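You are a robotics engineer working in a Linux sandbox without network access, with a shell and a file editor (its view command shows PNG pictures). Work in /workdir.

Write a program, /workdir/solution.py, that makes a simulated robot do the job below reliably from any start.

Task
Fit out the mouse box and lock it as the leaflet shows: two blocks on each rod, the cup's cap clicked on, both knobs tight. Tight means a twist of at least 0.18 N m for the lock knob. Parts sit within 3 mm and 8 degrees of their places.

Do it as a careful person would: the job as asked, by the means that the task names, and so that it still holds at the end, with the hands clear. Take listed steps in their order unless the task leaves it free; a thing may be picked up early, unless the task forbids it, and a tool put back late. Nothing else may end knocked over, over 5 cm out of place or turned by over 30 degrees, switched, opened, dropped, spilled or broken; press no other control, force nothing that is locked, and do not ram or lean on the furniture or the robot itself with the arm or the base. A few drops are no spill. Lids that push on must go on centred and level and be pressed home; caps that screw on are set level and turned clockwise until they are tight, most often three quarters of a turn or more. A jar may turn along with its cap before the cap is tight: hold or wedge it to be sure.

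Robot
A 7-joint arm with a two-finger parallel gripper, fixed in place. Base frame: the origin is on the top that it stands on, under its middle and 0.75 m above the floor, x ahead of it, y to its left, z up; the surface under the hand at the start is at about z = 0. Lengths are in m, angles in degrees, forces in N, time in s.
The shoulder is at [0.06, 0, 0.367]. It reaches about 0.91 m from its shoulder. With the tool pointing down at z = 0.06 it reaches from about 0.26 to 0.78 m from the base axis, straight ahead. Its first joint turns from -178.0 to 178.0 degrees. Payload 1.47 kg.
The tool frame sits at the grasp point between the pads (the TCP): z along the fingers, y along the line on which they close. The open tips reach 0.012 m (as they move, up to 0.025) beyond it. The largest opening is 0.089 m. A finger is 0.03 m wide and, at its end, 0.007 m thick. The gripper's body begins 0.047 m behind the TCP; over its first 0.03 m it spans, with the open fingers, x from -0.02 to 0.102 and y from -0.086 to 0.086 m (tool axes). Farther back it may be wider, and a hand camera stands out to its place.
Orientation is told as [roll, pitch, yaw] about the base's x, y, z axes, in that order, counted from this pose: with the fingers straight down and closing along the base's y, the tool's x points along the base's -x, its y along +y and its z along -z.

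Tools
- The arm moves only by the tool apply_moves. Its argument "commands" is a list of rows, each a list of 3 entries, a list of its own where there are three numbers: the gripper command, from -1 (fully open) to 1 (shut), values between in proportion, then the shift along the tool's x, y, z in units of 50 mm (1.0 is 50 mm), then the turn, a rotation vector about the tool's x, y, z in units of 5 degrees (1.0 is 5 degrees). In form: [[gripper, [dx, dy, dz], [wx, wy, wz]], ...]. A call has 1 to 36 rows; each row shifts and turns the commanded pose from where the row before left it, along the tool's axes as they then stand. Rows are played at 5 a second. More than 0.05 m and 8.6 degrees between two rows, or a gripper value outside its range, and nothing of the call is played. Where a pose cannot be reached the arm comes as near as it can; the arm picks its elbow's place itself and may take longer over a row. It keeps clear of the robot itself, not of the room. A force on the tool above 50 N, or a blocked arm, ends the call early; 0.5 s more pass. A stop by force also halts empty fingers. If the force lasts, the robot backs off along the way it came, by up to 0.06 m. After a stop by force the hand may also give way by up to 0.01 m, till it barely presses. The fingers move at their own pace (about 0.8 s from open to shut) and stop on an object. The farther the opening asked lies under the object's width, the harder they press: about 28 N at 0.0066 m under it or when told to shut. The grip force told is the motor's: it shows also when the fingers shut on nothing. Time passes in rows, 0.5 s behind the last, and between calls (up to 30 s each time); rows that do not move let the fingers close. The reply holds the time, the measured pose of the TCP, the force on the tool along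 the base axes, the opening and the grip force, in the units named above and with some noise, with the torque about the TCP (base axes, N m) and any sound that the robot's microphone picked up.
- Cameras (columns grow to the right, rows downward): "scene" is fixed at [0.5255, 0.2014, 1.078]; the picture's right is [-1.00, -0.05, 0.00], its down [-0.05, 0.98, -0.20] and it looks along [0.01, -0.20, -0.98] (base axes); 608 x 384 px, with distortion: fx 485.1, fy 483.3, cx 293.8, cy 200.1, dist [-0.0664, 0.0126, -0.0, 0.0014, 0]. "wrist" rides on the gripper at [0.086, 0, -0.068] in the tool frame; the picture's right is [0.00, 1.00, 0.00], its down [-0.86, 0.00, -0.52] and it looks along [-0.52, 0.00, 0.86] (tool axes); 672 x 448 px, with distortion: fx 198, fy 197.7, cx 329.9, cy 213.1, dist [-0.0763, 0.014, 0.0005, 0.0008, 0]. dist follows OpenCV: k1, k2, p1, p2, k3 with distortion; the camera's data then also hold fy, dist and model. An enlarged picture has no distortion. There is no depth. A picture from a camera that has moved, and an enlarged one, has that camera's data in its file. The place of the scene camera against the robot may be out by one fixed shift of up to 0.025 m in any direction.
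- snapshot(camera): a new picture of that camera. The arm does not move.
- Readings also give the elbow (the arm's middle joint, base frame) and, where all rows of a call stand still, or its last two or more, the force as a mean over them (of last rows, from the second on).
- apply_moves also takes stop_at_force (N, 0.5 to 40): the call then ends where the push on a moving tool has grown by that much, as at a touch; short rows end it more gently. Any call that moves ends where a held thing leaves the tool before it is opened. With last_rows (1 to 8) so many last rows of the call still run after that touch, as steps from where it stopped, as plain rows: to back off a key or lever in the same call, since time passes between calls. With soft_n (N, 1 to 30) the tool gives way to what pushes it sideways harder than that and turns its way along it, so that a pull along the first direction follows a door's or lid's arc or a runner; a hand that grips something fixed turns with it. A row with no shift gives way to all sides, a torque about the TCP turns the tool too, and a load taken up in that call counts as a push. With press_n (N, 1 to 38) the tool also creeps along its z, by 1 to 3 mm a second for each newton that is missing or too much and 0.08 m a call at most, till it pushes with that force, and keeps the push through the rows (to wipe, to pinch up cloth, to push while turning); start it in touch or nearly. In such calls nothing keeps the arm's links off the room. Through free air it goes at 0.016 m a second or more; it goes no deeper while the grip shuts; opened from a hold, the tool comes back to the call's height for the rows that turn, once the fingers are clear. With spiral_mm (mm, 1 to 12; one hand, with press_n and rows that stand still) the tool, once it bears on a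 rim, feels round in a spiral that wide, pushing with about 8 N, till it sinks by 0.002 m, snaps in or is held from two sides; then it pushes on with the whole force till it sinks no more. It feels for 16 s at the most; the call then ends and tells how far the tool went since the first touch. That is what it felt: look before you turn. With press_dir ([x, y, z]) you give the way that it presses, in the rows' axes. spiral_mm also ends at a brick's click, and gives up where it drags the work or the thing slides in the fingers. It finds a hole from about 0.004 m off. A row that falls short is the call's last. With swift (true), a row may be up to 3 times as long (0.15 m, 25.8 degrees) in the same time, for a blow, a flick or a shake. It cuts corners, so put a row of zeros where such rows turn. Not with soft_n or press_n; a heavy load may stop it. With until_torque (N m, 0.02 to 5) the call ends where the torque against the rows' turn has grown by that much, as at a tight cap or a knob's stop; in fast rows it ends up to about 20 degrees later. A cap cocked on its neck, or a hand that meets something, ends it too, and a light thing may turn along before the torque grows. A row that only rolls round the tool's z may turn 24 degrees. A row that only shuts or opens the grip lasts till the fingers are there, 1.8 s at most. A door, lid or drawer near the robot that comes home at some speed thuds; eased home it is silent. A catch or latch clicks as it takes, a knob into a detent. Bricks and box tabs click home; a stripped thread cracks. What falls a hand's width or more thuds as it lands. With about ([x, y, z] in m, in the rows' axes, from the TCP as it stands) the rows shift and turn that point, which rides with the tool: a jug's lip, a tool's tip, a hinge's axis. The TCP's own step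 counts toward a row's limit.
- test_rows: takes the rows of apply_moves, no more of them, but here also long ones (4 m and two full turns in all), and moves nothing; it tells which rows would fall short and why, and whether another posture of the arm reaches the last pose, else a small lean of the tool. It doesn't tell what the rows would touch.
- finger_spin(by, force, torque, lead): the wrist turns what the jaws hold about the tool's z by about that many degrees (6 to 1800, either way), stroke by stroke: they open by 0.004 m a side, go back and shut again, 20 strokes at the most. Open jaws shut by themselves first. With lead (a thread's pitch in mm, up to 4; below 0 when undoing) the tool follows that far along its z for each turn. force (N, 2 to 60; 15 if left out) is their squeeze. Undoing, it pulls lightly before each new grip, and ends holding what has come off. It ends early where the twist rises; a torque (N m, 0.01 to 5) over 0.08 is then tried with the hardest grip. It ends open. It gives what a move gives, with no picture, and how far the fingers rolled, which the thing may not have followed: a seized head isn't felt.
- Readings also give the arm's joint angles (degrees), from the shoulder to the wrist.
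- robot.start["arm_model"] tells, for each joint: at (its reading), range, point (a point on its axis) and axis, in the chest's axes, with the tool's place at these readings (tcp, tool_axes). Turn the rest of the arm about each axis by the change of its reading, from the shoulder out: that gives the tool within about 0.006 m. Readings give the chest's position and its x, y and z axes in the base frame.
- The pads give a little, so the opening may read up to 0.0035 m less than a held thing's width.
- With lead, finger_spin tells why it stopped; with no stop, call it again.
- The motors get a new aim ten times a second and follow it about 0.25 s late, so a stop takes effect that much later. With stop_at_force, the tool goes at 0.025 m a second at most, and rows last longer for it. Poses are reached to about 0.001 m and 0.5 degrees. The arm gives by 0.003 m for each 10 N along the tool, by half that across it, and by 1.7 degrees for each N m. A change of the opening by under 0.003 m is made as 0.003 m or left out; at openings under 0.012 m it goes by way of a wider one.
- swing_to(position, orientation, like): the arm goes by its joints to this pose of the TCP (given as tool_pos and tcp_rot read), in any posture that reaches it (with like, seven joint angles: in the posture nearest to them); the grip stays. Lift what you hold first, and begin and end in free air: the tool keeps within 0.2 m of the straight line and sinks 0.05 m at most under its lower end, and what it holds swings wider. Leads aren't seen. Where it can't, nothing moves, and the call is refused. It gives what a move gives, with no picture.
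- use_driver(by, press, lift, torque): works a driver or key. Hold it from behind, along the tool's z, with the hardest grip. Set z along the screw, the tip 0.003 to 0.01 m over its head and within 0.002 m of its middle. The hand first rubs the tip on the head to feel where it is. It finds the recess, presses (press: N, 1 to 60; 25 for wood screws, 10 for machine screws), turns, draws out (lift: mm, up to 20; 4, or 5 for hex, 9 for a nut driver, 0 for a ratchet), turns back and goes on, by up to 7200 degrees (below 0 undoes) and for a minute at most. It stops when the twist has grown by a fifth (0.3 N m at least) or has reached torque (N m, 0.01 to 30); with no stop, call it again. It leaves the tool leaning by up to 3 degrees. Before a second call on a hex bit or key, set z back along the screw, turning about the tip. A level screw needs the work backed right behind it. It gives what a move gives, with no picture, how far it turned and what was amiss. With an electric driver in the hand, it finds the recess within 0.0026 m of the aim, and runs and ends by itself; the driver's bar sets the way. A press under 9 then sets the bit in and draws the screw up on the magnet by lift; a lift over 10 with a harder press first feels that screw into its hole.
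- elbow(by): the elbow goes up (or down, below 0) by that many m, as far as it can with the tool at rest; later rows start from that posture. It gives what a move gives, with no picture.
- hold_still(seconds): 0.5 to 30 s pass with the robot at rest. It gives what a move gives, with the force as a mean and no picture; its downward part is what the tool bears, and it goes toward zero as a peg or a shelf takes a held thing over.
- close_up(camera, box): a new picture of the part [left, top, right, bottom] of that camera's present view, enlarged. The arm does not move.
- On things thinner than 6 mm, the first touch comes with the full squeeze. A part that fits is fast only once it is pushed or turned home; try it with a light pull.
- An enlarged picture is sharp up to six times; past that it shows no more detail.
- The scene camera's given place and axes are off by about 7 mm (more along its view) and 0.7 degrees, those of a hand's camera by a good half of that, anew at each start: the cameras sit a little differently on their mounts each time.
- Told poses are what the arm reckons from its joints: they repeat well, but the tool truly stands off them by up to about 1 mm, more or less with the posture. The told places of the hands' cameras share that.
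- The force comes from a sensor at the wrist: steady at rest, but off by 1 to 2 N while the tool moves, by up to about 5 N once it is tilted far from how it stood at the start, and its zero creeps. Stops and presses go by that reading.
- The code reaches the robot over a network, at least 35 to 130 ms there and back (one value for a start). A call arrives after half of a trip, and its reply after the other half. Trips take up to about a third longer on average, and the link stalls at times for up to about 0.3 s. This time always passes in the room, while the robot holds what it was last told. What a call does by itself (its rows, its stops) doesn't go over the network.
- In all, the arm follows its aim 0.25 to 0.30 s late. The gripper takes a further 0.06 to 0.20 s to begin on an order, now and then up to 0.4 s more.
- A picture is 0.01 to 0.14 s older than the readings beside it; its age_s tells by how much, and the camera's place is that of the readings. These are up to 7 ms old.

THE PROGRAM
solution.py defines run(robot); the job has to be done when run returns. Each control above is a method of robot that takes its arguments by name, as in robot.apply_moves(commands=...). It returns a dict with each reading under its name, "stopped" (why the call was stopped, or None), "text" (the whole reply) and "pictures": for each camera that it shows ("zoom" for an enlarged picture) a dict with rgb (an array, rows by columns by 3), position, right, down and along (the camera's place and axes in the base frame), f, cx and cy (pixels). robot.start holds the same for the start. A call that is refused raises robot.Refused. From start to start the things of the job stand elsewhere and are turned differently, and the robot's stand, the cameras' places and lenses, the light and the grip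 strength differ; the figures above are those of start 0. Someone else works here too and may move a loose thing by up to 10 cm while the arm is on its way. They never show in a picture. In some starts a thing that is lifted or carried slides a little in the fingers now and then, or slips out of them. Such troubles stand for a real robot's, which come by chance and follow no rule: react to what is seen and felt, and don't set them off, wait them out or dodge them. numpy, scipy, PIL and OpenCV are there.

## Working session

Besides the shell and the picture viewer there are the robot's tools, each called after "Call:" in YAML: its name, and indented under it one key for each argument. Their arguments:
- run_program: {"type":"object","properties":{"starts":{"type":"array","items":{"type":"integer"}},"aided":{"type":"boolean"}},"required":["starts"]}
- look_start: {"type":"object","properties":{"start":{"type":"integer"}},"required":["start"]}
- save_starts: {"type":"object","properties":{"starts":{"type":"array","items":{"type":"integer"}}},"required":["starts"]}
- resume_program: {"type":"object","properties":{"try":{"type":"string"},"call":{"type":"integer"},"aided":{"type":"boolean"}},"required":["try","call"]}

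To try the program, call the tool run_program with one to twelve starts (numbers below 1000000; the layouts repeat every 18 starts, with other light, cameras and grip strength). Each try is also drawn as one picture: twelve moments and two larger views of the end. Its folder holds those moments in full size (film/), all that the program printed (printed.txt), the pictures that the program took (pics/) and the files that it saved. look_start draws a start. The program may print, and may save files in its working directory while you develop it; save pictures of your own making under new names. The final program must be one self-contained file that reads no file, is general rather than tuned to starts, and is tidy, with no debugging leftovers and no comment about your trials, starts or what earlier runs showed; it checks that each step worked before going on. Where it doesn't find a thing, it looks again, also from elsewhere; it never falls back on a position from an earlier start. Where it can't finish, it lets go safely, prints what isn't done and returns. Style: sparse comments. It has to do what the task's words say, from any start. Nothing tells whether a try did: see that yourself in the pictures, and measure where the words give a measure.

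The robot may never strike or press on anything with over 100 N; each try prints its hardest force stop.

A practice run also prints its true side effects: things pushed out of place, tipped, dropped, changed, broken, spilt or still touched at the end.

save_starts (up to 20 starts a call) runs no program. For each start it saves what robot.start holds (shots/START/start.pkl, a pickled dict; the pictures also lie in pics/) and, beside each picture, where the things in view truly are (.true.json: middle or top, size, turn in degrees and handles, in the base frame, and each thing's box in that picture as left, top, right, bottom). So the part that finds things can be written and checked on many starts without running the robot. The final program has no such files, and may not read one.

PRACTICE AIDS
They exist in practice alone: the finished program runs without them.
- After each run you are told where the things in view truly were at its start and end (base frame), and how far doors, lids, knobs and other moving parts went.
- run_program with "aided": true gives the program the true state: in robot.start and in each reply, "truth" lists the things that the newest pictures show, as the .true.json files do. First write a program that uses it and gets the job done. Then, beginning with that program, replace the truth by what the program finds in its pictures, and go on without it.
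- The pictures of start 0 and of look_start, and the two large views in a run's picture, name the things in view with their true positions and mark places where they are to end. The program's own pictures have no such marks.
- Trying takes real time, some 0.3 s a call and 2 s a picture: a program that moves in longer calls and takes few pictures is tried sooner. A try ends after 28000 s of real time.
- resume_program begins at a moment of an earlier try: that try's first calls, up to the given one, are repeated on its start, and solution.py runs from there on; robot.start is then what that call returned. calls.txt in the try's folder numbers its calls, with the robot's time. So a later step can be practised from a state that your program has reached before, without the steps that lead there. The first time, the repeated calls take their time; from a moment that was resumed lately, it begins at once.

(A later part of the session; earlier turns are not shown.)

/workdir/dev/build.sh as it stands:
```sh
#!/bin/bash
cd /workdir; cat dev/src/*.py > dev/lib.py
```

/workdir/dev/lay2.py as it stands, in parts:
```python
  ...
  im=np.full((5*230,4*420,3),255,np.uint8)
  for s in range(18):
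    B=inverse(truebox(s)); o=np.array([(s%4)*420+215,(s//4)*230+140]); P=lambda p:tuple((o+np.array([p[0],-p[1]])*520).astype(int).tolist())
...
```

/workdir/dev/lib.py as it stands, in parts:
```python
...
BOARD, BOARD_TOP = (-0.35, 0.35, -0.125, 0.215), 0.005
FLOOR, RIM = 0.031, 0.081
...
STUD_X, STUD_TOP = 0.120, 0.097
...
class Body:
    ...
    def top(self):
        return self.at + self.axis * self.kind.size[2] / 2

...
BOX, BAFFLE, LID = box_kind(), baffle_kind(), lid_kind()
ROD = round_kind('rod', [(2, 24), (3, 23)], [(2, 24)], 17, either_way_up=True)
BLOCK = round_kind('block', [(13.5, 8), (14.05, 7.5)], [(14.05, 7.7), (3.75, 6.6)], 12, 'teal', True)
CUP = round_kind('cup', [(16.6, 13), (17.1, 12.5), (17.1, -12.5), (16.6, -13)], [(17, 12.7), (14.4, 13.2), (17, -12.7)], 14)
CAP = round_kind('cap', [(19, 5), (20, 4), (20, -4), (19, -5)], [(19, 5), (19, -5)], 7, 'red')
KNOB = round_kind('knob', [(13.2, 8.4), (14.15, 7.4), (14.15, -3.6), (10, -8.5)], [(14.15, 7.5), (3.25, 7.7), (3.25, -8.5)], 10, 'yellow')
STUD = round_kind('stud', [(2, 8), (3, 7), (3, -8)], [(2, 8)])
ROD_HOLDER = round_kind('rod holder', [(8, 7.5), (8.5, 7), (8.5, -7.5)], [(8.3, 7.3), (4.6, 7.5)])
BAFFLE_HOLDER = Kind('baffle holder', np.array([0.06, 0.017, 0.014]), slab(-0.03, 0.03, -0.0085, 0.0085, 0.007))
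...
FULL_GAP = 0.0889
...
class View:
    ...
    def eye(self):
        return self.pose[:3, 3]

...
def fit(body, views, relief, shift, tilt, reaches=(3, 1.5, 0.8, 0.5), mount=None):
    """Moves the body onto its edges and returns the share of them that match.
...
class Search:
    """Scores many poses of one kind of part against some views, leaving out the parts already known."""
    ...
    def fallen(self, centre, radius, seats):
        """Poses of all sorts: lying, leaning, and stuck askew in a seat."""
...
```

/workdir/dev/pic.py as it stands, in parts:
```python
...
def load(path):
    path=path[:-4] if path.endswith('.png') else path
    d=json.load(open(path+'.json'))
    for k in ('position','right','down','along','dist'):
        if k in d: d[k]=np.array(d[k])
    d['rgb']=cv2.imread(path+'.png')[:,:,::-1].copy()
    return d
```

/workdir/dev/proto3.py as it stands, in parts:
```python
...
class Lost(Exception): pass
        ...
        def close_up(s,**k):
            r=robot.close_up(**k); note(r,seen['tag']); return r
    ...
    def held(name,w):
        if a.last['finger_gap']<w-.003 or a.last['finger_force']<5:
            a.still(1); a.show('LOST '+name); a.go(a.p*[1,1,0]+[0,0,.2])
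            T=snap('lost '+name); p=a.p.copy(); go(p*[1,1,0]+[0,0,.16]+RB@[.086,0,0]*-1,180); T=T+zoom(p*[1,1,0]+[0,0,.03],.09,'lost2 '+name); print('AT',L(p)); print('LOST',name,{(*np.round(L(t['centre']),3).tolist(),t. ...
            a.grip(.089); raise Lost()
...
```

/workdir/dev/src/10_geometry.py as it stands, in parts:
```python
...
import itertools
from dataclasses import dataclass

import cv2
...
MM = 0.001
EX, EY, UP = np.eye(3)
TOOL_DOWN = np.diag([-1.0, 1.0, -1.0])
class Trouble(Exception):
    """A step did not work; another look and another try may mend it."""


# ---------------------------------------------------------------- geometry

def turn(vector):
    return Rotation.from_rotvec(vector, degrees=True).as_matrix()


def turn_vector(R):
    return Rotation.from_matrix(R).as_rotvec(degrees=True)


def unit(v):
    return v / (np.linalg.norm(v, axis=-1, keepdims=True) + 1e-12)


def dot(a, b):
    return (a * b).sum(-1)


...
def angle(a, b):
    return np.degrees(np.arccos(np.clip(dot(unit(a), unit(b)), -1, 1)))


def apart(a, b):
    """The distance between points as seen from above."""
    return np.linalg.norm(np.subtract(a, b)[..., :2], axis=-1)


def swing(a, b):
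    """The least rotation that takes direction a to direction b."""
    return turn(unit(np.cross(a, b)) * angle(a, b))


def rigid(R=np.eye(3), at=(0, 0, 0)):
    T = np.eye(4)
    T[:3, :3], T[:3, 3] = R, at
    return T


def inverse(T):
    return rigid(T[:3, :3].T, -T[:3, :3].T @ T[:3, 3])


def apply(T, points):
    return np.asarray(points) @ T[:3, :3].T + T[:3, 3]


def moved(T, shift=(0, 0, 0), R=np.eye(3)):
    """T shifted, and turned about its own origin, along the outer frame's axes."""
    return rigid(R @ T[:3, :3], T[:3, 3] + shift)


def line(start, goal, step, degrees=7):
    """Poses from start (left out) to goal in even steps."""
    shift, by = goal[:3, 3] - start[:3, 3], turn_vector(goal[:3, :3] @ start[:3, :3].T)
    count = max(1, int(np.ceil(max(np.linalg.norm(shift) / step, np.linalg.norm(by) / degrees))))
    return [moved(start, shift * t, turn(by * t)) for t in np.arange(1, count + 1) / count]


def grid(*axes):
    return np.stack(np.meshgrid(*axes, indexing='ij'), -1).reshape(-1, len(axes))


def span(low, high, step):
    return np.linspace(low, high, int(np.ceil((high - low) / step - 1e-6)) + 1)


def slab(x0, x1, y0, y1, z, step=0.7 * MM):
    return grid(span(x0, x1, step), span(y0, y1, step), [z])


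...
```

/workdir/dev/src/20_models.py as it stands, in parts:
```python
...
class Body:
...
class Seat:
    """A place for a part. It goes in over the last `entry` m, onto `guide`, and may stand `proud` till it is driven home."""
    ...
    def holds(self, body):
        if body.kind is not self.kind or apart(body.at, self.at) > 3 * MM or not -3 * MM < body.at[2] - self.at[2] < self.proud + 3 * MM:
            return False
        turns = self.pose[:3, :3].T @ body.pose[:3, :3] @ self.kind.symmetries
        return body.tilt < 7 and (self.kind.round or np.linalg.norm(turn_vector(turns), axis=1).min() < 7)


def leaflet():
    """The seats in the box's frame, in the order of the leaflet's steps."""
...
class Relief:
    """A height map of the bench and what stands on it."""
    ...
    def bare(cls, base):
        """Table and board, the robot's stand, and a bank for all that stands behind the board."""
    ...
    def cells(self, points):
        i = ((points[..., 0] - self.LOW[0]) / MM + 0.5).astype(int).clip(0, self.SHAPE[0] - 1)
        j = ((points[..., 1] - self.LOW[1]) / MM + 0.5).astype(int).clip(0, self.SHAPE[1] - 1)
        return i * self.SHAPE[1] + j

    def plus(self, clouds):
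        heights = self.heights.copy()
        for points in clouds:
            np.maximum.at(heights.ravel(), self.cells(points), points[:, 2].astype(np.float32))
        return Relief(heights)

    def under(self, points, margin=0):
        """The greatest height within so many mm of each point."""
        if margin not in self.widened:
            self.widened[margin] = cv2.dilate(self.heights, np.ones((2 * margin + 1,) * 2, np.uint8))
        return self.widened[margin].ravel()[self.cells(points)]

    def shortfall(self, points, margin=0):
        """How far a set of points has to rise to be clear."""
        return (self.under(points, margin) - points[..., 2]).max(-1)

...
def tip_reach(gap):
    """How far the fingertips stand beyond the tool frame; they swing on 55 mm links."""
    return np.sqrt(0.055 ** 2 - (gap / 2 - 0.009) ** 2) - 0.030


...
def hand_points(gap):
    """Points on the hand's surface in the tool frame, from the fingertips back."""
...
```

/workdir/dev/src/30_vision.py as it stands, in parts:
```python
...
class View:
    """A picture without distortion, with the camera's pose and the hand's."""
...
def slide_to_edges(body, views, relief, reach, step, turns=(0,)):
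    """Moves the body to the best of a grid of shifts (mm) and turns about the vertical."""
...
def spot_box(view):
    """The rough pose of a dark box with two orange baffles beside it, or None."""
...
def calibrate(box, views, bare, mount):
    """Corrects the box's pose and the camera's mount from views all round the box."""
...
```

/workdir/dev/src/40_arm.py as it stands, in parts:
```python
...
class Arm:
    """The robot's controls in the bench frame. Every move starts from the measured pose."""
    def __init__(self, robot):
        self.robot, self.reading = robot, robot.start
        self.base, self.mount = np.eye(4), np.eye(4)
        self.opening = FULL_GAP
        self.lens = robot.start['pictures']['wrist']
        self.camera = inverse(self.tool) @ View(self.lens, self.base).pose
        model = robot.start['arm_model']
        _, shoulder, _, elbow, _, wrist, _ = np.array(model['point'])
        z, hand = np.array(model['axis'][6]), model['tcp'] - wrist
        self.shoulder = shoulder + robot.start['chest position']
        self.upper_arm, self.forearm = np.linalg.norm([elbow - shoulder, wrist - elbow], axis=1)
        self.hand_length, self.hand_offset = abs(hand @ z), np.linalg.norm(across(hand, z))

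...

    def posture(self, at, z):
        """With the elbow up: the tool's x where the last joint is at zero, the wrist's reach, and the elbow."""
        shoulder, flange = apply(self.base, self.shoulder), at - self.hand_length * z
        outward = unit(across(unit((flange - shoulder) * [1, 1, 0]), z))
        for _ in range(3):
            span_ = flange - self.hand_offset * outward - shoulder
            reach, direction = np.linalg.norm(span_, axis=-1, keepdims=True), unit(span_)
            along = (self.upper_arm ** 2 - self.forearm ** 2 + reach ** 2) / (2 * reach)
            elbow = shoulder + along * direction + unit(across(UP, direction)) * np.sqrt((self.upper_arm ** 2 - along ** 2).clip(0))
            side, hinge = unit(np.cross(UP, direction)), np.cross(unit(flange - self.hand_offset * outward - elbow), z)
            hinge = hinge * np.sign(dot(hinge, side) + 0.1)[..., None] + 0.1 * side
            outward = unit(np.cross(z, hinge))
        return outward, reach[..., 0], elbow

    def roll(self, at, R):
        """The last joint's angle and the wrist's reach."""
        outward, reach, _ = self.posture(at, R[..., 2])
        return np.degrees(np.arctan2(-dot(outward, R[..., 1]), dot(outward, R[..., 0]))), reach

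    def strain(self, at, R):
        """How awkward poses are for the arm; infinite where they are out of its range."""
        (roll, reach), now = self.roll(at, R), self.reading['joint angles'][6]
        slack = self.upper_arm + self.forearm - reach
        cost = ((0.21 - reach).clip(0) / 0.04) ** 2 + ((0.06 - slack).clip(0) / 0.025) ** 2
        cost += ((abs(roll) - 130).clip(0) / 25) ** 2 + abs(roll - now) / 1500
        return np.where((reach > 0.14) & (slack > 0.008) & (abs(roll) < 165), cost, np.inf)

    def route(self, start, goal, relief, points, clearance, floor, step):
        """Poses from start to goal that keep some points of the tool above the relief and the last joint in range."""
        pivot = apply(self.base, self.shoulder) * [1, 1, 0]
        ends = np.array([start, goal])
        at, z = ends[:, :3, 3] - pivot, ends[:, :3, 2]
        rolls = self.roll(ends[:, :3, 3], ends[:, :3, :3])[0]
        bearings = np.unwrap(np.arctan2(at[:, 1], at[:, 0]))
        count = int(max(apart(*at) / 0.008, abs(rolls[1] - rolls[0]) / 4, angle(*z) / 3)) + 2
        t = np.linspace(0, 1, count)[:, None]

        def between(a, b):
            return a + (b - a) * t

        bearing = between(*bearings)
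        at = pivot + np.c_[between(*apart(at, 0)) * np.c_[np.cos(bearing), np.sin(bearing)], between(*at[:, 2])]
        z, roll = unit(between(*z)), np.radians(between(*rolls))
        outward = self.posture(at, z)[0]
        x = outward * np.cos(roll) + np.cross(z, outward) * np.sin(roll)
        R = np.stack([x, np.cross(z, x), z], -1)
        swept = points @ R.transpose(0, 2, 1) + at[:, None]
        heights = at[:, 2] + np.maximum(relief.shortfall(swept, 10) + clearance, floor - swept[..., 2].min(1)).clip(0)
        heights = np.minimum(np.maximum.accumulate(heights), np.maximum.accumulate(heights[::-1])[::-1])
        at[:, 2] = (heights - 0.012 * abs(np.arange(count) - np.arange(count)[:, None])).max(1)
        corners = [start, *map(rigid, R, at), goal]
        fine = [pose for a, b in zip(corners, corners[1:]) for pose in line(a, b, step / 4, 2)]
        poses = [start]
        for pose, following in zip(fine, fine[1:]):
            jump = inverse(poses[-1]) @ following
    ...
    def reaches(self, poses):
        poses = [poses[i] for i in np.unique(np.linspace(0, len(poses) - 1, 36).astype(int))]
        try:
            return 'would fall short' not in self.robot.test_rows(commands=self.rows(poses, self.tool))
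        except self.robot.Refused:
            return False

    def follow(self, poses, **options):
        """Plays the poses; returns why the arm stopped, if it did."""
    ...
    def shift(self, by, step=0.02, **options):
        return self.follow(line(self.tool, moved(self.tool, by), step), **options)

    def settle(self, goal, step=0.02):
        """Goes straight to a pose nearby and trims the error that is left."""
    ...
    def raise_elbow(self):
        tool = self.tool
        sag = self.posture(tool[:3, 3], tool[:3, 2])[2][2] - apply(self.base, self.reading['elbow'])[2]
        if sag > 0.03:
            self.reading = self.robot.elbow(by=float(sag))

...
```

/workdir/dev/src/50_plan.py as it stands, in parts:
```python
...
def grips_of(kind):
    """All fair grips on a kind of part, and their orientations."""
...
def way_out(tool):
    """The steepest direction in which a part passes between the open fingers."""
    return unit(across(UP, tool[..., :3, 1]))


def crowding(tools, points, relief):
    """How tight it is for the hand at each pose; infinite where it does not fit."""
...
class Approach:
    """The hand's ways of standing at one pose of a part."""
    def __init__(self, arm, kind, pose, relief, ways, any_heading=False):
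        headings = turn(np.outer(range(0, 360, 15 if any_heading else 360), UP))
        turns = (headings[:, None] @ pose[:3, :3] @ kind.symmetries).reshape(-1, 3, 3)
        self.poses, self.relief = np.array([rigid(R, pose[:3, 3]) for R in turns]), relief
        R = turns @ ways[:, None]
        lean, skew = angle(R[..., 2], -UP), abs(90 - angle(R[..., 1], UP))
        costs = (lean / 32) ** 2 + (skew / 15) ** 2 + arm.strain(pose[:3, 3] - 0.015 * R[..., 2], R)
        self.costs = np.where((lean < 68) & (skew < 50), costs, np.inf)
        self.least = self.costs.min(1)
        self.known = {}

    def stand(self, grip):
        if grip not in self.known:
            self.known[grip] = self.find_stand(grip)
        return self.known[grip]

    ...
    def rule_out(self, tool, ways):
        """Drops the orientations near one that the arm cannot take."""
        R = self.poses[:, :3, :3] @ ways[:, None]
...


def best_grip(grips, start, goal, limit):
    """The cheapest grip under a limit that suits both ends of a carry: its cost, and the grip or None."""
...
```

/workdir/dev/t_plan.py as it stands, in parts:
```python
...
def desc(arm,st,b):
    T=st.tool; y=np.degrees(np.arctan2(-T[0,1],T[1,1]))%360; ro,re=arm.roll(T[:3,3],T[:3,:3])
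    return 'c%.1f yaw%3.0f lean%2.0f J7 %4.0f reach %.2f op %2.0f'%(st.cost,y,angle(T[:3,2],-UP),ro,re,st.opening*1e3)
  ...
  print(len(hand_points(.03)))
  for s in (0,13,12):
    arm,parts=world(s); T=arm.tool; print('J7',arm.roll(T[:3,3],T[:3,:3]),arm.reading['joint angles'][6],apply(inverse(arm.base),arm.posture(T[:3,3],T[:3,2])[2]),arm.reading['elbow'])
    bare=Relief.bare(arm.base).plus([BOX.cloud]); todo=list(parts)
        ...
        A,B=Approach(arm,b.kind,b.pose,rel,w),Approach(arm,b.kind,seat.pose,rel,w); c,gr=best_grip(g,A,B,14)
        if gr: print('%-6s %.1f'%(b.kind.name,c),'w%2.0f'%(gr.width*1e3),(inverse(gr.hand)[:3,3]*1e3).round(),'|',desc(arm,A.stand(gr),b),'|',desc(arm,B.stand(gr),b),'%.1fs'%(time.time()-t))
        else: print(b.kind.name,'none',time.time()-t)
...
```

```bash
cd /workdir; python - <<'E'
p='dev/src/40_arm.py'; s=open(p).read()
a=s.index('    def posture'); b=s.index('    def route')
s=s[:a]+'''    def posture(self, at, z):
        """With the elbow up: the tool's x when the last joint is at zero, the wrist's reach, the forearm's twist, the elbow."""
        shoulder, flange = apply(self.base, self.shoulder), at - self.hand_length * z
        side = unit(np.cross(UP, flange - shoulder))
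        hinge = side
        for _ in range(3):
            wrist = flange - self.hand_offset * unit(np.cross(z, hinge)) * [1, 1, 1] * -1
            reach, direction = np.linalg.norm(wrist - shoulder, axis=-1, keepdims=True), unit(wrist - shoulder)
            along = (self.upper_arm ** 2 - self.forearm ** 2 + reach ** 2) / (2 * reach)
            elbow = shoulder + along * direction + unit(np.cross(direction, side)) * np.sqrt((self.upper_arm ** 2 - along ** 2).clip(0))
            hinge = np.cross(unit(wrist - elbow), z)
            hinge = unit(hinge * np.sign(dot(hinge, side) + 0.1)[..., None] + 0.15 * side)
        return unit(np.cross(hinge, z)) * -1, reach[..., 0], angle(hinge, side), elbow

    def rolled(self, at, z, roll):
        """The tool's orientation for a direction of the fingers and an angle of the last joint."""
        outward, roll = self.posture(at, z)[0], np.radians(roll)
        x = outward * np.cos(roll) + np.cross(z, outward) * np.sin(roll)
        return np.stack([x, np.cross(z, x), z], -1)

    def roll(self, at, R):
        outward = self.posture(at, R[..., 2])[0]
        return np.degrees(np.arctan2(-dot(outward, R[..., 1]), dot(outward, R[..., 0])))

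    def strain(self, at, R):
        """How awkward poses are for the arm; infinite where they are out of its range."""
        roll, (_, reach, twist, _) = self.roll(at, R), self.posture(at, R[..., 2])
        slack = self.upper_arm + self.forearm - reach
        cost = ((0.21 - reach).clip(0) / 0.04) ** 2 + ((0.06 - slack).clip(0) / 0.025) ** 2
        cost += ((twist - np.clip((reach - 0.18) * 250, 0, 45)).clip(0) / 25) ** 2
        cost += ((abs(roll) - 120).clip(0) / 25) ** 2 + (roll / 400) ** 2 + abs(roll - self.reading['joint angles'][6]) / 1500
        return np.where((reach > 0.14) & (slack > 0.008) & (abs(roll) < 160), cost, np.inf)

'''+s[b:]
s=s.replace("flange - self.hand_offset * unit(np.cross(z, hinge)) * [1, 1, 1] * -1","flange - self.hand_offset * unit(np.cross(z, hinge))").replace("return unit(np.cross(hinge, z)) * -1,","return unit(np.cross(z, hinge)),")
s=s.replace("rolls = self.roll(ends[:, :3, 3], ends[:, :3, :3])[0]","rolls = self.roll(ends[:, :3, 3], ends[:, :3, :3])")
s=s.replace('''        z, roll = unit(between(*z)), np.radians(between(*rolls))
        outward = self.posture(at, z)[0]
        x = outward * np.cos(roll) + np.cross(z, outward) * np.sin(roll)
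        R = np.stack([x, np.cross(z, x), z], -1)
''','''        R = self.rolled(at, unit(between(*z)), between(*rolls))
''')
s=s.replace("self.posture(tool[:3, 3], tool[:3, 2])[2][2]","self.posture(tool[:3, 3], tool[:3, 2])[3][2]")
s=s.replace('''        bearings = np.unwrap''','''        if np.allclose(start, self.tool):
            rolls[0] += 360 * round((self.reading['joint angles'][6] - rolls[0]) / 360)
        bearings = np.unwrap''')
open(p,'w').write(s)
p='dev/src/50_plan.py'; s=open(p).read()
s=s.replace("pose[:3, 3] - 0.015 * R[..., 2]","pose[:3, 3] - 0.025 * R[..., 2]")
open(p,'w').write(s)
p='dev/t_plan.py'; s=open(p).read()
s=s.replace("ro,re=arm.roll(T[:3,3],T[:3,:3])","ro=arm.roll(T[:3,3],T[:3,:3]); re=arm.posture(T[:3,3],T[:3,2])[1]").replace("T[:3,2])[2]),","T[:3,2])[3]),").replace("        if gr: print","        if gr and c<.5: pass\n        elif gr: print").replace("for s in (0,13,12):","for s in range(18):").replace("T=arm.tool; print('J7'","T=arm.tool; print(s); ('J7'")
open(p,'w').write(s)
E
cat > dev/src/60_job.py <<'E'

# ---------------------------------------------------------------- the job

TILES = np.array([(x, y, 0.01) for x, ys in zip((0.29, 0.1, -0.1, -0.29), itertools.cycle([(-0.03, 0.14), (0.14, -0.03)])) for y in ys])
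SIGHT = turn(-16 * EY) @ UP  # the line of sight, in the tool frame, that the open fingers leave most room around
TIGHT = 0.25  # N m


@dataclass
class Plan:
    cost: float
    part: Body
    grip: Grip
    seat: Seat
    start: Approach
    goal: Approach

    @property
    def pick(self):
        return self.start.stand(self.grip)


class Job:
    def __init__(self, robot):
        self.robot, self.arm = robot, Arm(robot)
        self.box, self.bare = Body(BOX, np.eye(4)), None
        self.parts, self.fixtures = [], []
        self.held, self.in_hand = None, None
        self.driven, self.checked = set(), False

    # ---- what is known

    def seats(self):
        return [replace(seat, pose=self.box.pose @ seat.pose) for seat in leaflet()]

    def sitter(self, seat):
        return next((part for part in self.parts if part is not self.held and seat.holds(part)), None)

    def loose(self, kind):
        seats = self.seats()
        return [part for part in self.parts if part.kind is kind and not any(seat.holds(part) for seat in seats)]

    def on_box(self, body):
        x, y, z = apply(inverse(self.box.pose), body.at)
        return abs(x) < 0.13 and abs(y) < 0.07 and z > 0.028

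    def relief(self, *without):
        bodies = [self.box, *self.fixtures, *self.parts]
        return self.bare.plus([body.cloud for body in bodies if body not in without and body is not self.held])

    def holders(self, kind):
        """Seats in the empty holders for a kind of part."""
        holder = {ROD: ROD_HOLDER, BAFFLE: BAFFLE_HOLDER}.get(kind)
        return [Seat(kind, moved(body.pose, (kind.size[2] - holder.size[2]) / 2 * UP), holder.size[2], holder)
                for body in self.fixtures if body.kind is holder and all(apart(part.at, body.at) > 0.015 or part is self.held for part in self.parts)]

    def free_spot(self, relief):
        """The roomiest place on the board that the arm reaches with ease."""
        spots = slab(*(BOARD + np.array([1, -1, 1, -1]) * 0.035), BOARD_TOP, 0.01)
        room = cv2.distanceTransform((relief.heights < BOARD_TOP + MM).astype(np.uint8), cv2.DIST_L2, 5).ravel()[relief.cells(spots)] * MM
        radius = apart(spots, self.arm.base[:3, 3])
        return spots[np.argmax(room.clip(0, 0.08) - 0.5 * (abs(radius - 0.5) - 0.13).clip(0) - 0.02 * apart(spots, self.box.at))]

    # ---- moving and looking

    def route(self, goal, start=None, in_hand=None):
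        """The way to a pose: high with an empty hand, low and slow with a load."""
        start = self.arm.tool if start is None else start
        if in_hand is None:
            return self.arm.route(start, goal, self.relief(), hand_points(FULL_GAP)[::4], 0.025, 0.075, 0.04)
        cloud = in_hand.cloud
        points = np.vstack([hand_points(0.04)[::4], in_hand.hull, cloud[::len(cloud) // 400]])
        return self.arm.route(start, goal, self.relief(), points, 0.016, 0.025, 0.02)

    def go(self, goal):
        stopped = self.arm.follow(self.route(goal, in_hand=self.in_hand))
        self.check_hold()
        if stopped or np.linalg.norm(self.arm.tool[:3, 3] - goal[:3, 3]) > 0.01:
            raise Trouble(f'the arm fell short: {stopped}')
        self.arm.raise_elbow()

    def view(self, point, distance, half, direction=-UP):
        """Takes the empty hand to where the camera sees a point from about a direction, and looks."""
        arm, relief = self.arm, self.relief()
        angles = grid(span(-40, 40, 8), span(-24, 24, 8), range(0, 360, 15))
        R = Rotation.from_euler('yxz', angles, degrees=True).as_matrix() @ TOOL_DOWN
        at = point - R @ (distance * SIGHT + arm.camera[:3, 3])
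        costs = (angle(R @ SIGHT, direction) / 10) ** 2 + (angle(R[..., 2], -UP) / 40) ** 2 + (angles[:, 1] / 20) ** 2 + arm.strain(at, R)
        arm.opening = FULL_GAP
        for _ in range(8):
            i = costs.argmin()
            goal = rigid(R[i], at[i])
            goal = moved(goal, max(0, relief.shortfall(apply(goal, hand_points(FULL_GAP)), 10) + 0.012) * UP)
            if arm.reaches(self.route(goal)):
                self.go(goal)
                return arm.look(point, half)
            costs[(R * R[i]).sum((1, 2)) > 2.8] = np.inf
        raise Trouble('no viewpoint is in reach')

    def stand_over(self, point, gap, without):
        """The best upright pose with the fingertips at a point."""
        tools = np.array([rigid(turn(yaw * UP) @ TOOL_DOWN, point + tip_reach(gap) * UP) for yaw in range(0, 360, 10)])
        costs = self.arm.strain(tools[:, :3, 3], tools[:, :3, :3]) + crowding(tools, hand_points(gap), self.relief(*without)).clip(0, 5)
        return tools[costs.argmin()]

    # ---- finding things

    def find_box(self):
        arm = self.arm
        level = Relief(np.zeros(Relief.SHAPE, np.float32))
        arm.shift(max(0.0, 0.36 - arm.tool[2, 3]) * UP, 0.04)
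        height, width = self.robot.start['pictures']['scene']['rgb'].shape[:2]
        guess = spot_box(View(self.robot.close_up(camera='scene', box=[0, 0, width, height])['pictures']['zoom'], arm.base))
        targets = ([] if guess is None else [guess[:3, 3]]) + [turn(bearing * UP) @ EX * 0.55 for bearing in (0, 35, -35, 70, -70)]
        for target in targets:
            arm.base = np.eye(4)
            at = unit(target) * np.clip(apart(target, 0) - 0.09, 0.35, 0.6) + 0.35 * UP
            arm.follow(arm.route(arm.tool, rigid(arm.rolled(at, -UP, 0), at), level, hand_points(FULL_GAP)[::20], 0, 0.32, 0.04))
            arm.raise_elbow()
            rough = spot_box(arm.look())
            if rough is not None and self.survey_box(rough):
                return
        raise Trouble('the box was not found')

    def survey_box(self, rough):
        """Looks at the box from all round, which also calibrates the camera, and lays the bench frame under it."""
        arm, views = self.arm, []
        arm.base, arm.mount[:], self.box.pose = inverse(rough), np.eye(4), np.eye(4)
        self.bare = Relief.bare(arm.base)
        for roll, lean in ((0, 0), (90, 0), (90, 30), (0, 30), (-90, 30), (-90, 0)):
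            at = (0.175 if lean else 0.16) * UP
            self.go(rigid(arm.rolled(at, -UP, roll) @ turn(lean * EY), at))
            views.append(arm.look(0.07 * UP, 0.095 if roll else 0.13))
        if calibrate(self.box, views, self.bare, arm.mount) < 0.6:
            return False
        bench = rigid(turn(turn_vector(self.box.pose[:3, :3]) * UP), self.box.at)
        arm.base, self.box.pose = inverse(bench) @ arm.base, inverse(bench) @ self.box.pose
        self.bare = Relief.bare(arm.base)
        self.fixtures = [Body(STUD, self.box.pose @ rigid(at=(s * STUD_X, 0, STUD_TOP - STUD.size[2] / 2))) for s in (1, -1)]
        return True

    def track_box(self, view):
        """Measures the box in a view, which cancels the arm's own error there; what is on the box moves with it."""
        box, relief = Body(BOX, self.box.pose), self.relief()
        if fit(box, [view], relief, (1.5, 1.5, 0.7), (0.1, 0.1, 0.3), (2, 1, 0.6)) < 0.55:
            box.pose = self.box.pose
            slide_to_edges(box, [view], relief, (12, 12, 0), 1.5, (-3, 0, 3))
            if fit(box, [view], relief, (1.5, 1.5, 0.7), (0.1, 0.1, 1), (2, 1, 0.6)) < 0.65:
                return False
        self.move_box(box.pose)
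        return True

    def move_box(self, pose):
        change = pose @ inverse(self.box.pose)
        for body in [body for body in self.parts + self.fixtures if self.on_box(body) and body is not self.held] + [self.box]:
            body.pose = change @ body.pose

    def overlaps(self, body):
        return any(apart(body.at, other.at) < 0.3 * (min(body.kind.size[:2]) + min(other.kind.size[:2])) + 0.003
                   and abs(body.at[2] - other.at[2]) < 0.01 for other in self.parts + self.fixtures)

    def survey(self):
        """Finds the parts that stand on the board, and the holders."""
        for centre in TILES:
            view = self.view(centre, 0.32, 0.15)
            for kind, count in ((LID, 1), (BAFFLE, 2), (BLOCK, 4), (CAP, 1), (KNOB, 2), (CUP, 1), (ROD_HOLDER, 2)):
                count -= sum(body.kind is kind for body in self.parts + self.fixtures)
                if count:
                    search = Search(kind, [view], self.relief(), self.parts + self.fixtures)
                    found = search.best(*search.standing(centre, 0.16), True, count + 2)
                    for quality, body in found:
                        if count and quality > 0.6 and not self.overlaps(body) and not self.on_box(body):
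                            self.note(body)
                            count -= 1

    def note(self, body):
        if body.kind is ROD_HOLDER:
            self.fixtures.append(body)
            self.parts.append(Body(ROD, moved(body.pose, (ROD.size[2] - ROD_HOLDER.size[2]) / 2 * UP)))
        else:
            self.parts.append(body)
        if body.kind is BAFFLE:
            self.fixtures.append(Body(BAFFLE_HOLDER, moved(body.pose, (BAFFLE_HOLDER.size[2] - BAFFLE.size[2]) / 2 * UP)))

    def inspect(self, kind, point, radius):
        """Looks for a part near a point from three sides; returns it, or None."""
        half = radius + kind.size.max() / 2
        toward_base = np.degrees(np.arctan2(*(self.arm.base[1::-1, 3] - point[1::-1])))
        views = [self.view(point, max(0.19, 2 * half), half, turn((toward_base + heading) * UP) @ turn(17 * EY) @ -UP)
                 for heading in (120, 0, -120)]
        seats = [seat for seat in self.seats() + self.holders(kind)
                 if seat.kind is kind and apart(seat.at, point) < half and not self.sitter(seat)]
        search = Search(kind, views, self.relief(), self.parts)
        found = search.best(*search.fallen(point, radius, seats), False, 10)
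        return found[0][1] if found and found[0][0] > 0.55 else None

    def hunt(self, kind, near):
        """Looks for a part that is not where it was: close by first, then all over the board."""
        near = np.r_[near[:2], min(self.relief().under(near, 5), FLOOR) + 0.01]
        for centre in [near, *sorted(TILES, key=lambda tile: apart(tile, near))]:
            view = self.view(centre, 0.3, 0.15)
            search = Search(kind, [view], self.relief(), self.parts)
            found = search.best(*search.standing(centre, 0.16), True, 3) if kind not in (ROD, BAFFLE) else []
            body = found[0][1] if found and found[0][0] > 0.75 else None
            if body is None:
                found = search.best(*search.fallen(centre, 0.14, []), False, 8)
                leads = [(body.at, 0.03) for quality, body in found[:2] if quality > 0.4] + [(near, 0.06)] * (centre is near)
                body = next(filter(None, (self.inspect(kind, *lead) for lead in leads)), None)
            if body is not None:
                self.parts.append(body)
                return

    def refit(self, part, view, reach):
        """Corrects a resting part's pose from a view; returns how well it matches."""
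        relief, before = self.relief(part), part.pose
        standing = part.tilt < 3
        slide_to_edges(part, [view], relief, (reach, reach, 0), 1.2, (-3, 0, 3) if not part.kind.round else (0,))
        sway = 1.5 if part.kind is ROD else 0.3
        quality = fit(part, [view], relief, *(((3, 3, 0.3), (sway, sway, 2)) if standing else (1, 1.5)))
        if quality < 0.7:
            free = Body(part.kind, before)
            other = fit(free, [view], relief, 2.5, 4)
            if other > quality + 0.1:
                quality, part.pose = other, free.pose
        return quality

    # ---- planning a carry

    def plan(self, part, seat):
        """The cheapest carry to the seat, or else to a place where the part can be gripped anew."""
        kind, relief = part.kind, self.relief(part)
        grips, ways = grips_of(kind)
        start = Approach(self.arm, kind, part.pose, relief, ways)
        stops, spot = [(3, holder) for holder in self.holders(kind)], self.free_spot(relief)
        moves_on = apart(spot, part.at) > 0.03
        if kind not in (ROD, BAFFLE) and (moves_on or part.tilt > 10):
            stops.append((3, Seat(kind, rigid(at=spot + kind.size[2] / 2 * UP), any_heading=not kind.round)))
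        if kind is not LID and (moves_on or abs(part.tilt - 90) > 10):
            stops.append((7, Seat(kind, rigid(turn(90 * EX), spot + kind.size[1] / 2 * UP), any_heading=True)))
        best = Plan(20, part, None, None, start, None)
        for detour, stop in [(0, seat)] * (seat is not None) + stops:
            if detour < best.cost:
                goal = Approach(self.arm, kind, stop.pose, relief, ways, stop.any_heading)
                cost, grip = best_grip(grips, start, goal, best.cost - detour)
                if grip:
                    best = Plan(cost + detour, part, grip, stop, start, goal)
        return best

    def reachable(self, plan):
        """Has the arm test a plan, and changes the plan till it passes."""
        grips, ways = grips_of(plan.part.kind)
        for _ in range(8):
            if plan.grip is None:
                break
            pick, place = plan.pick.tool, plan.goal.stand(plan.grip).tool
            there = self.route(pick)
            if self.arm.reaches(there + self.route(place, pick, Body(plan.part.kind, inverse(plan.grip.hand)))):
                return plan
            if self.arm.reaches(there):
                plan.goal.rule_out(place, ways)
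            else:
                plan.start.rule_out(pick, ways)
            plan.grip = best_grip(grips, plan.start, plan.goal, 20)[1]
        raise Trouble(f'no grip on the {plan.part.kind.name} is in reach')

    # ---- handling

    def check_hold(self):
        if self.held and (self.arm.gap < self.width - 0.0036 or 'left the tool' in (self.arm.reading['stopped'] or '')):
            part, self.held, self.in_hand = self.held, None, None
            self.parts.remove(part)
            raise Lost(f'the {part.kind.name} slipped out', part.kind, self.arm.tool[:3, 3])

    def lose(self, part, why):
        self.parts.remove(part)
        raise Lost(f'the {part.kind.name} {why}', part.kind, part.at)

    def fetch(self, part, seat):
        """Picks a part up; returns the plan that its grip was chosen for."""
        arm, kind = self.arm, part.kind
        plan = self.reachable(self.plan(part, seat))
        for _ in range(3):
            pick, before = plan.pick, part.pose
            arm.opening = max(pick.opening, 0.04)
            self.go(moved(pick.tool, (0.09 if kind is LID else 0.05) * UP))
            if self.refit(part, arm.look(part.at, kind.size.max() / 2 + 0.02), 7) < 0.5:
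                self.lose(part, 'is not where it was')
            plan = self.reachable(self.plan(part, seat))
            if np.linalg.norm(part.at - before[:3, 3]) < 0.008 and angle(plan.pick.tool[:3, 2], pick.tool[:3, 2]) < 20:
                break
        pick, width = plan.pick, plan.grip.width
        above = moved(pick.tool, 0.02 * way_out(pick.tool))
        arm.opening = pick.opening
        hover = moved(above, 0.025 * UP)
        if np.linalg.norm(turn_vector(hover[:3, :3].T @ arm.tool[:3, :3])) > 12:
            self.go(hover)
        arm.settle(hover)
        arm.follow(line(hover, above, 0.005) + line(above, pick.tool, 0.003), stop_at_force=8)
        short = arm.tool[2, 3] - pick.tool[2, 3]
        if short < 0.003:
            if arm.reading['stopped']:
                arm.shift(0.0012 * UP)
            arm.grip(0)
            self.held, self.width = part, width
            self.in_hand = Body(kind, inverse(arm.tool) @ part.pose)
            if -0.0036 < arm.gap - width < 0.002 and self.look_in_hand(arm.look(part.at, kind.size.max() / 2 + 0.02, part), True) > 0.4:
                arm.shift(0.016 * (part.axis if kind in (ROD, BAFFLE) and part.tilt < 35 else UP), 0.005)
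                self.check_hold()
                return plan
            self.held, self.in_hand = None, None
            arm.grip(pick.opening)
        arm.follow(line(arm.tool, above, 0.01) + [hover])
        self.lose(part, 'was not between the fingers')

    def look_in_hand(self, view, just_closed):
        """Measures the held part: it shifts as the fingers close, and may slide or swing later."""
        part, relief, axes = self.held, self.relief(), view.tool[:3, :3]
        part.pose = view.tool @ self.in_hand.pose
        if just_closed:
            quality = fit(part, [view], relief, axes * (1.5, 1.5, 0.5), axes * (0.7, 0.7, 1.5))
        else:
            trials = []
            for slide in (0, 4, 8, 12):
                trial = Body(part.kind, moved(part.pose, -slide * MM * way_out(view.tool)))
                view.held = trial
                spread = np.c_[0.4 * np.cross(axes[:, 1], way_out(view.tool)), 0.3 * axes[:, 1], 2 * way_out(view.tool)]
                trials.append((fit(trial, [view], relief, spread, axes * (0.3, 0.8, 0.3), (2, 1, 0.5)) - 0.004 * slide, trial.pose))
            (quality, part.pose), view.held = max(trials, key=lambda trial: trial[0]), part
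        if quality > 0.4:
            self.in_hand.pose = inverse(view.tool) @ part.pose
        return quality

    def deliver(self, plan):
        """Carries the held part to the plan's seat, sets it in and lets go."""
        arm, part, seat = self.arm, self.held, plan.seat
        place = plan.goal.stand(plan.grip)
        lie = inverse(seat.pose) @ place.tool @ inverse(plan.grip.hand)
        box_before = self.box.pose

        def goal():
            pose = self.box.pose @ inverse(box_before) @ seat.pose if self.on_box(seat) else seat.pose
            return pose @ lie @ inverse(self.in_hand.pose)

        self.go(moved(goal(), (seat.entry + 0.022) * UP))
        for _ in range(3):
            view = arm.look(apply(arm.tool, self.in_hand.at) - 0.01 * UP, part.kind.size.max() / 2 + 0.035, part)
            self.look_in_hand(view, False)
            if self.on_box(seat) and part.kind not in (LID, KNOB):
                self.track_box(view)
            mouth = self.mouth(seat, view, apply(goal(), self.in_hand.at))
            if self.set_down(seat, moved(goal(), mouth * (seat.guide is not ROD)), mouth * (seat.guide is ROD)):
                break
            arm.follow(line(arm.tool, moved(arm.tool, (goal()[2, 3] + seat.entry + 0.022 - arm.tool[2, 3]) * UP), 0.01))
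            self.check_hold()
        else:
            raise Trouble(f'the {part.kind.name} does not go in')
        self.let_go(place.opening)
        if self.on_box(seat):
            self.confirm(part)

    def mouth(self, seat, view, centre):
        """How far the top of the seat's guide lies off the seat's middle."""
        guide = next((body for body in self.parts + self.fixtures if body.kind is seat.guide and apart(body.at, centre) < 0.01), None)
        if guide is None:
            return np.zeros(3)
        if guide.kind in (STUD, CUP, ROD_HOLDER):
            trial = Body(guide.kind, guide.pose)
            if fit(trial, [view], self.relief(guide), (1.5, 1.5, 0.3), 0.1, (2, 1, 0.6)) > 0.5:
                guide.pose = trial.pose
        return (guide.top - centre) * [1, 1, 0]

    def set_down(self, seat, goal, offset):
        """Lowers the held part by feel, entering with an offset; tells whether it went in."""
        arm = self.arm
        entry = moved(goal, offset + (seat.entry + 0.004) * UP)
        arm.settle(entry, 0.01)
        self.check_hold()
        engaged, deepest = moved(entry, -0.008 * UP), moved(goal, -0.005 * UP)
        arm.follow(line(entry, engaged, 0.002) + line(engaged, deepest, 0.003), stop_at_force=7)
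        self.check_hold()
        allowed = max(seat.proud + 0.003, 0.35 * seat.entry) if seat.entry else 0.02
        if arm.tool[2, 3] - goal[2, 3] > allowed:
            arm.follow([arm.tool] * 3, press_n=10, spiral_mm=4, press_dir=(-arm.tool[2, :3]).tolist())
            self.check_hold()
            arm.shift(min(deepest[2, 3] - arm.tool[2, 3], 0) * UP, 0.003, stop_at_force=7)
            self.check_hold()
        return arm.tool[2, 3] - goal[2, 3] <= allowed

    def let_go(self, opening):
        arm = self.arm
        self.held.pose = arm.tool @ self.in_hand.pose
        self.held, self.in_hand = None, None
        arm.grip(opening)
        clear = moved(arm.tool, 0.02 * way_out(arm.tool))
        arm.follow(line(arm.tool, clear, 0.01) + line(clear, moved(clear, 0.035 * UP), 0.02))

    def confirm(self, part):
        """Checks by sight that a part is where it was left."""
        half = part.kind.size.max() / 2 + 0.035
        self.arm.grip(FULL_GAP if self.arm.tool[2, 3] > 0.125 else self.arm.opening)
        for look in (lambda: self.arm.look(part.at, half), lambda: self.view(part.at, max(0.18, 2 * half), half)):
            view, before = look(), part.pose
            if part.kind not in (LID, KNOB):
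                self.track_box(view)
                before = part.pose
            if self.refit(part, view, 2) > 0.5:
                return
            part.pose = before
        self.lose(part, 'is not where it was put')

    def fill(self, seat):
        loose = self.loose(seat.kind)
        if not loose:
            raise Lost(f'no {seat.kind.name} is in sight', seat.kind, seat.at)
        part = min(loose, key=lambda part: self.plan(part, seat).cost - 30 * self.on_box(part) + apart(part.at, seat.at))
        self.deliver(self.fetch(part, seat))

    def click_on(self, cap, seat):
        """Presses the cap home with the closed fingertips."""
        arm = self.arm
        tool = self.stand_over(np.r_[cap.top[:2], seat.at[2] + CAP.size[2] / 2], 0, self.parts[:0] + [p for p in self.parts if p.kind in (CAP, CUP)])
        self.go(moved(tool, 0.05 * UP))
        arm.grip(0)
        arm.settle(moved(tool, 0.009 * UP))
        arm.shift(-0.025 * UP, 0.002, stop_at_force=30)
        heard = 'snap' in arm.reading['text'] or 'click' in arm.reading['text']
        arm.shift(0.008 * UP)
        arm.shift(-0.012 * UP, 0.001, stop_at_force=4)
        proud = arm.tool[2, 3] - tool[2, 3]
        arm.shift(0.06 * UP)
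        cap.pose = moved(cap.pose, (seat.at[2] + proud - cap.at[2]) * UP)
        self.confirm(cap)
        if not heard and proud > 0.0015:
            raise Trouble('the cap did not click on')

    def tighten(self, knob, seat):
        arm = self.arm
        tool = self.stand_over(knob.top - 0.01 * UP, KNOB.size[0], [knob])
        arm.opening = KNOB.size[0] + 0.012
        if apart(arm.tool[:3, 3], knob.at) > 0.01 or angle(arm.tool[:3, 2], -UP) > 3:
            self.go(moved(tool, 0.03 * UP))
        tool = rigid(swing(arm.tool[:3, 2], -UP) @ arm.tool[:3, :3], tool[:3, 3])
        arm.settle(moved(tool, 0.02 * UP))
        arm.shift(-0.02 * UP, 0.004, stop_at_force=8)
        for _ in range(6):
            arm.reading = self.robot.finger_spin(by=1080, force=15, torque=TIGHT, lead=1.0)
            if arm.reading['stopped']:
                break
        tight, sunk = 'twist' in (arm.reading['stopped'] or ''), tool[2, 3] - arm.tool[2, 3]
        arm.grip(KNOB.size[0] + 0.012)
        arm.shift(0.05 * UP)
        knob.pose = moved(knob.pose, -sunk * UP)
        self.confirm(knob)
        if not tight or knob.at[2] - seat.at[2] > 0.002:
            raise Trouble('the knob is not tight')

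    def check_inside(self):
        """A last look at what the lid will hide."""
        view = self.view(apply(self.box.pose, 0.06 * UP), 0.2, 0.09)
        self.track_box(view)
        for part in [part for part in self.parts if self.on_box(part) and part.kind in (BAFFLE, BLOCK, CAP)]:
            covered = any(other.kind is BLOCK and apart(other.at, part.at) < 0.01 and other.at[2] > part.at[2] for other in self.parts)
            if not covered and self.refit(Body(part.kind, part.pose), view, 2) < 0.5:
                self.confirm(part)
        self.checked = True

    def open_seats(self):
        return [seat for seat in self.seats() if not self.sitter(seat) or seat.proud and self.sitter(seat) not in self.driven]

    def step(self, seat):
        part = self.sitter(seat)
        if part:
            (self.click_on if part.kind is CAP else self.tighten)(part, seat)
            self.driven.add(part)
        elif seat.kind is LID and not self.checked:
            self.check_inside()
        else:
            self.fill(seat)

    def put_down(self):
        """Sets whatever the hand holds on a free spot or in a holder."""
        if self.held:
            part, relief = self.held, self.relief()
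            spot, R = self.free_spot(relief), self.arm.tool[:3, :3]
            tool = rigid(R, spot - R @ self.in_hand.at * [1, 1, 0])
            points = np.vstack([self.in_hand.hull, hand_points(self.width)])
            tool = moved(tool, relief.shortfall(apply(tool, points)) * UP)
            self.go(moved(tool, 0.02 * UP))
            self.arm.shift(-0.025 * UP, 0.003, stop_at_force=5)
            self.check_hold()
            self.let_go(min(self.width + 0.012, FULL_GAP))

    def recover(self, trouble):
        try:
            self.put_down()
            if isinstance(trouble, Lost):
                self.hunt(trouble.kind, trouble.near)
        except Trouble as another:
            print(another)

    def work(self):
        self.find_box()
        self.survey()
        troubles = 0
        for _ in range(80):
            if not self.open_seats() or troubles > 14:
                break
            try:
                self.step(self.open_seats()[0])
            except Trouble as trouble:
                print(trouble)
                troubles += 1
                self.recover(trouble)


def run(robot):
    job = Job(robot)
    try:
        job.work()
    except (Trouble, robot.Refused) as trouble:
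        print(trouble)
    job.recover(None)
    job.arm.shift(max(0.0, 0.25 - job.arm.tool[2, 3]) * UP, 0.03)
    job.arm.grip(FULL_GAP)
    left = [seat.kind.name for seat in job.open_seats()]
    print('Not done: ' + ', '.join(left) if left else 'The box is fitted out and locked.')
E
python - <<'E'
p='/workdir/dev/src/10_geometry.py'; s=open(p).read()
s=s.replace("import dataclass\n","import dataclass, replace\n").replace('''may mend it."""
''','''may mend it."""


class Lost(Trouble):
    """A part has to be looked for."""

    def __init__(self, message, kind, near):
        super().__init__(message)
        self.kind, self.near = kind, near
''')
open(p,'w').write(s)
E
dev/build.sh; python dev/t_plan.py | grep -v "^lid\|^cap" | tr '\n' ' ' | sed 's/s /s\n/g' | tail -n +1 | cut -c1-190; python dev/t_plan.py | grep "^lid\|^cap" | sort -k1,1 -k2,2n | awk 'NR%4==2'
```

```text
baffle 18563 45 0.3 rod 12139 21 0.1 block 6790 21 0.0 cup 17738 38 0.1 knob 10326 38 0.1 3360 0 knob   1.0 w28 [ 1.  0. 23.] | c0.5 yaw119 lean20 J7   11 reach 0.21 op 40 | c0.5 yaw 80 lean
1 knob   1.0 w28 [ 1.  0. 23.] | c0.5 yaw188 lean20 J7  -10 reach 0.21 op 40 | c0.5 yaw240 lean20 J7  -50 reach 0.38 op 40 0.0s
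2 knob   1.0 w28 [ 1.  0. 23.] | c0.5 yaw154 lean20 J7   -5 reach 0.21 op 40 | c0.5 yaw240 lean20 J7  -55 reach 0.56 op 40 0.0s
knob   1.2 w28 [ 1.  0. 23.] | c0.6 yaw162 lean20 J7   -1 reach 0.19 op 40 | c0.5 yaw250 lean20 J7  -56 reach 0.31 op 40 0.0s
3 4 5 6 7 8 9 10 11 knob   1.0 w28 [ 1.  0. 23.] | c0.5 yaw164 lean20 J7   -0 reach 0.21 op 40 | c0.5 yaw240 lean20 J7  -50 reach 0.38 op 40 0.0s
12 13 knob   1.5 w28 [ 1.  0. 23.] | c1.0 yaw163 lean20 J7    0 reach 0.18 op 40 | c0.5 yaw250 lean20 J7  -56 reach 0.31 op 40 0.0s
14 knob   1.0 w28 [ 1.  0. 23.] | c0.5 yaw171 lean20 J7  -13 reach 0.21 op 40 | c0.5 yaw240 lean20 J7  -54 reach 0.36 op 40 0.0s
15 knob   0.9 w28 [ 0.  0. 22.] | c0.7 yaw147 lean10 J7    1 reach 0.18 op 40 | c0.2 yaw250 lean10 J7  -71 reach 0.58 op 40 0.0s
16 knob   1.0 w28 [ 1.  0. 23.] | c0.5 yaw166 lean20 J7    0 reach 0.20 op 40 | c0.5 yaw240 lean20 J7  -50 reach 0.38 op 40 0.0s
17 knob   1.1 w28 [ 1.  0. 23.] | c0.5 yaw147 lean20 J7    1 reach 0.20 op 40 | c0.5 yaw240 lean20 J7  -54 reach 0.36 op 40 0.0s
cap    1.4 w40 [ 0.  0. 20.] | c0.4 yaw140 lean 0 J7   50 reach 0.21 op 52 | c0.9 yaw 90 lean 0 J7   76 reach 0.46 op 52 0.3s
cap    1.4 w40 [ 0.  0. 20.] | c0.4 yaw270 lean 0 J7  -80 reach 0.21 op 52 | c0.9 yaw270 lean 0 J7 -104 reach 0.46 op 52 0.3s
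cap    1.6 w40 [ 0.  0. 20.] | c0.7 yaw230 lean 0 J7  -49 reach 0.19 op 52 | c0.9 yaw270 lean 0 J7 -109 reach 0.46 op 52 0.3s
cap    2.3 w40 [10.  0. 20.] | c0.6 yaw140 lean10 J7   17 reach 0.20 op 52 | c1.0 yaw 90 lean10 J7   62 reach 0.47 op 52 0.4s
cap    2.7 w40 [10.  0. 21.] | c0.8 yaw163 lean20 J7   -7 reach 0.20 op 52 | c1.3 yaw270 lean20 J7  -77 reach 0.41 op 52 0.2s
lid    2.0 w70 [-5.  0. 29.] | c1.0 yaw180 lean25 J7  -12 reach 0.60 op 82 | c0.8 yaw 90 lean25 J7  106 reach 0.43 op 82 0.0s
lid    2.1 w70 [-5.  0. 29.] | c1.0 yaw177 lean25 J7   -8 reach 0.60 op 82 | c0.9 yaw 90 lean25 J7  112 reach 0.40 op 82 0.0s
lid    2.5 w70 [-8.  0. 29.] | c1.2 yaw180 lean30 J7   -8 reach 0.60 op 82 | c1.1 yaw 90 lean30 J7  114 reach 0.45 op 82 0.0s
lid    2.6 w70 [-8.  0. 29.] | c1.3 yaw181 lean30 J7  -15 reach 0.61 op 82 | c1.1 yaw 90 lean30 J7  114 reach 0.45 op 82 0.0s
lid 11864 84 0.3
```

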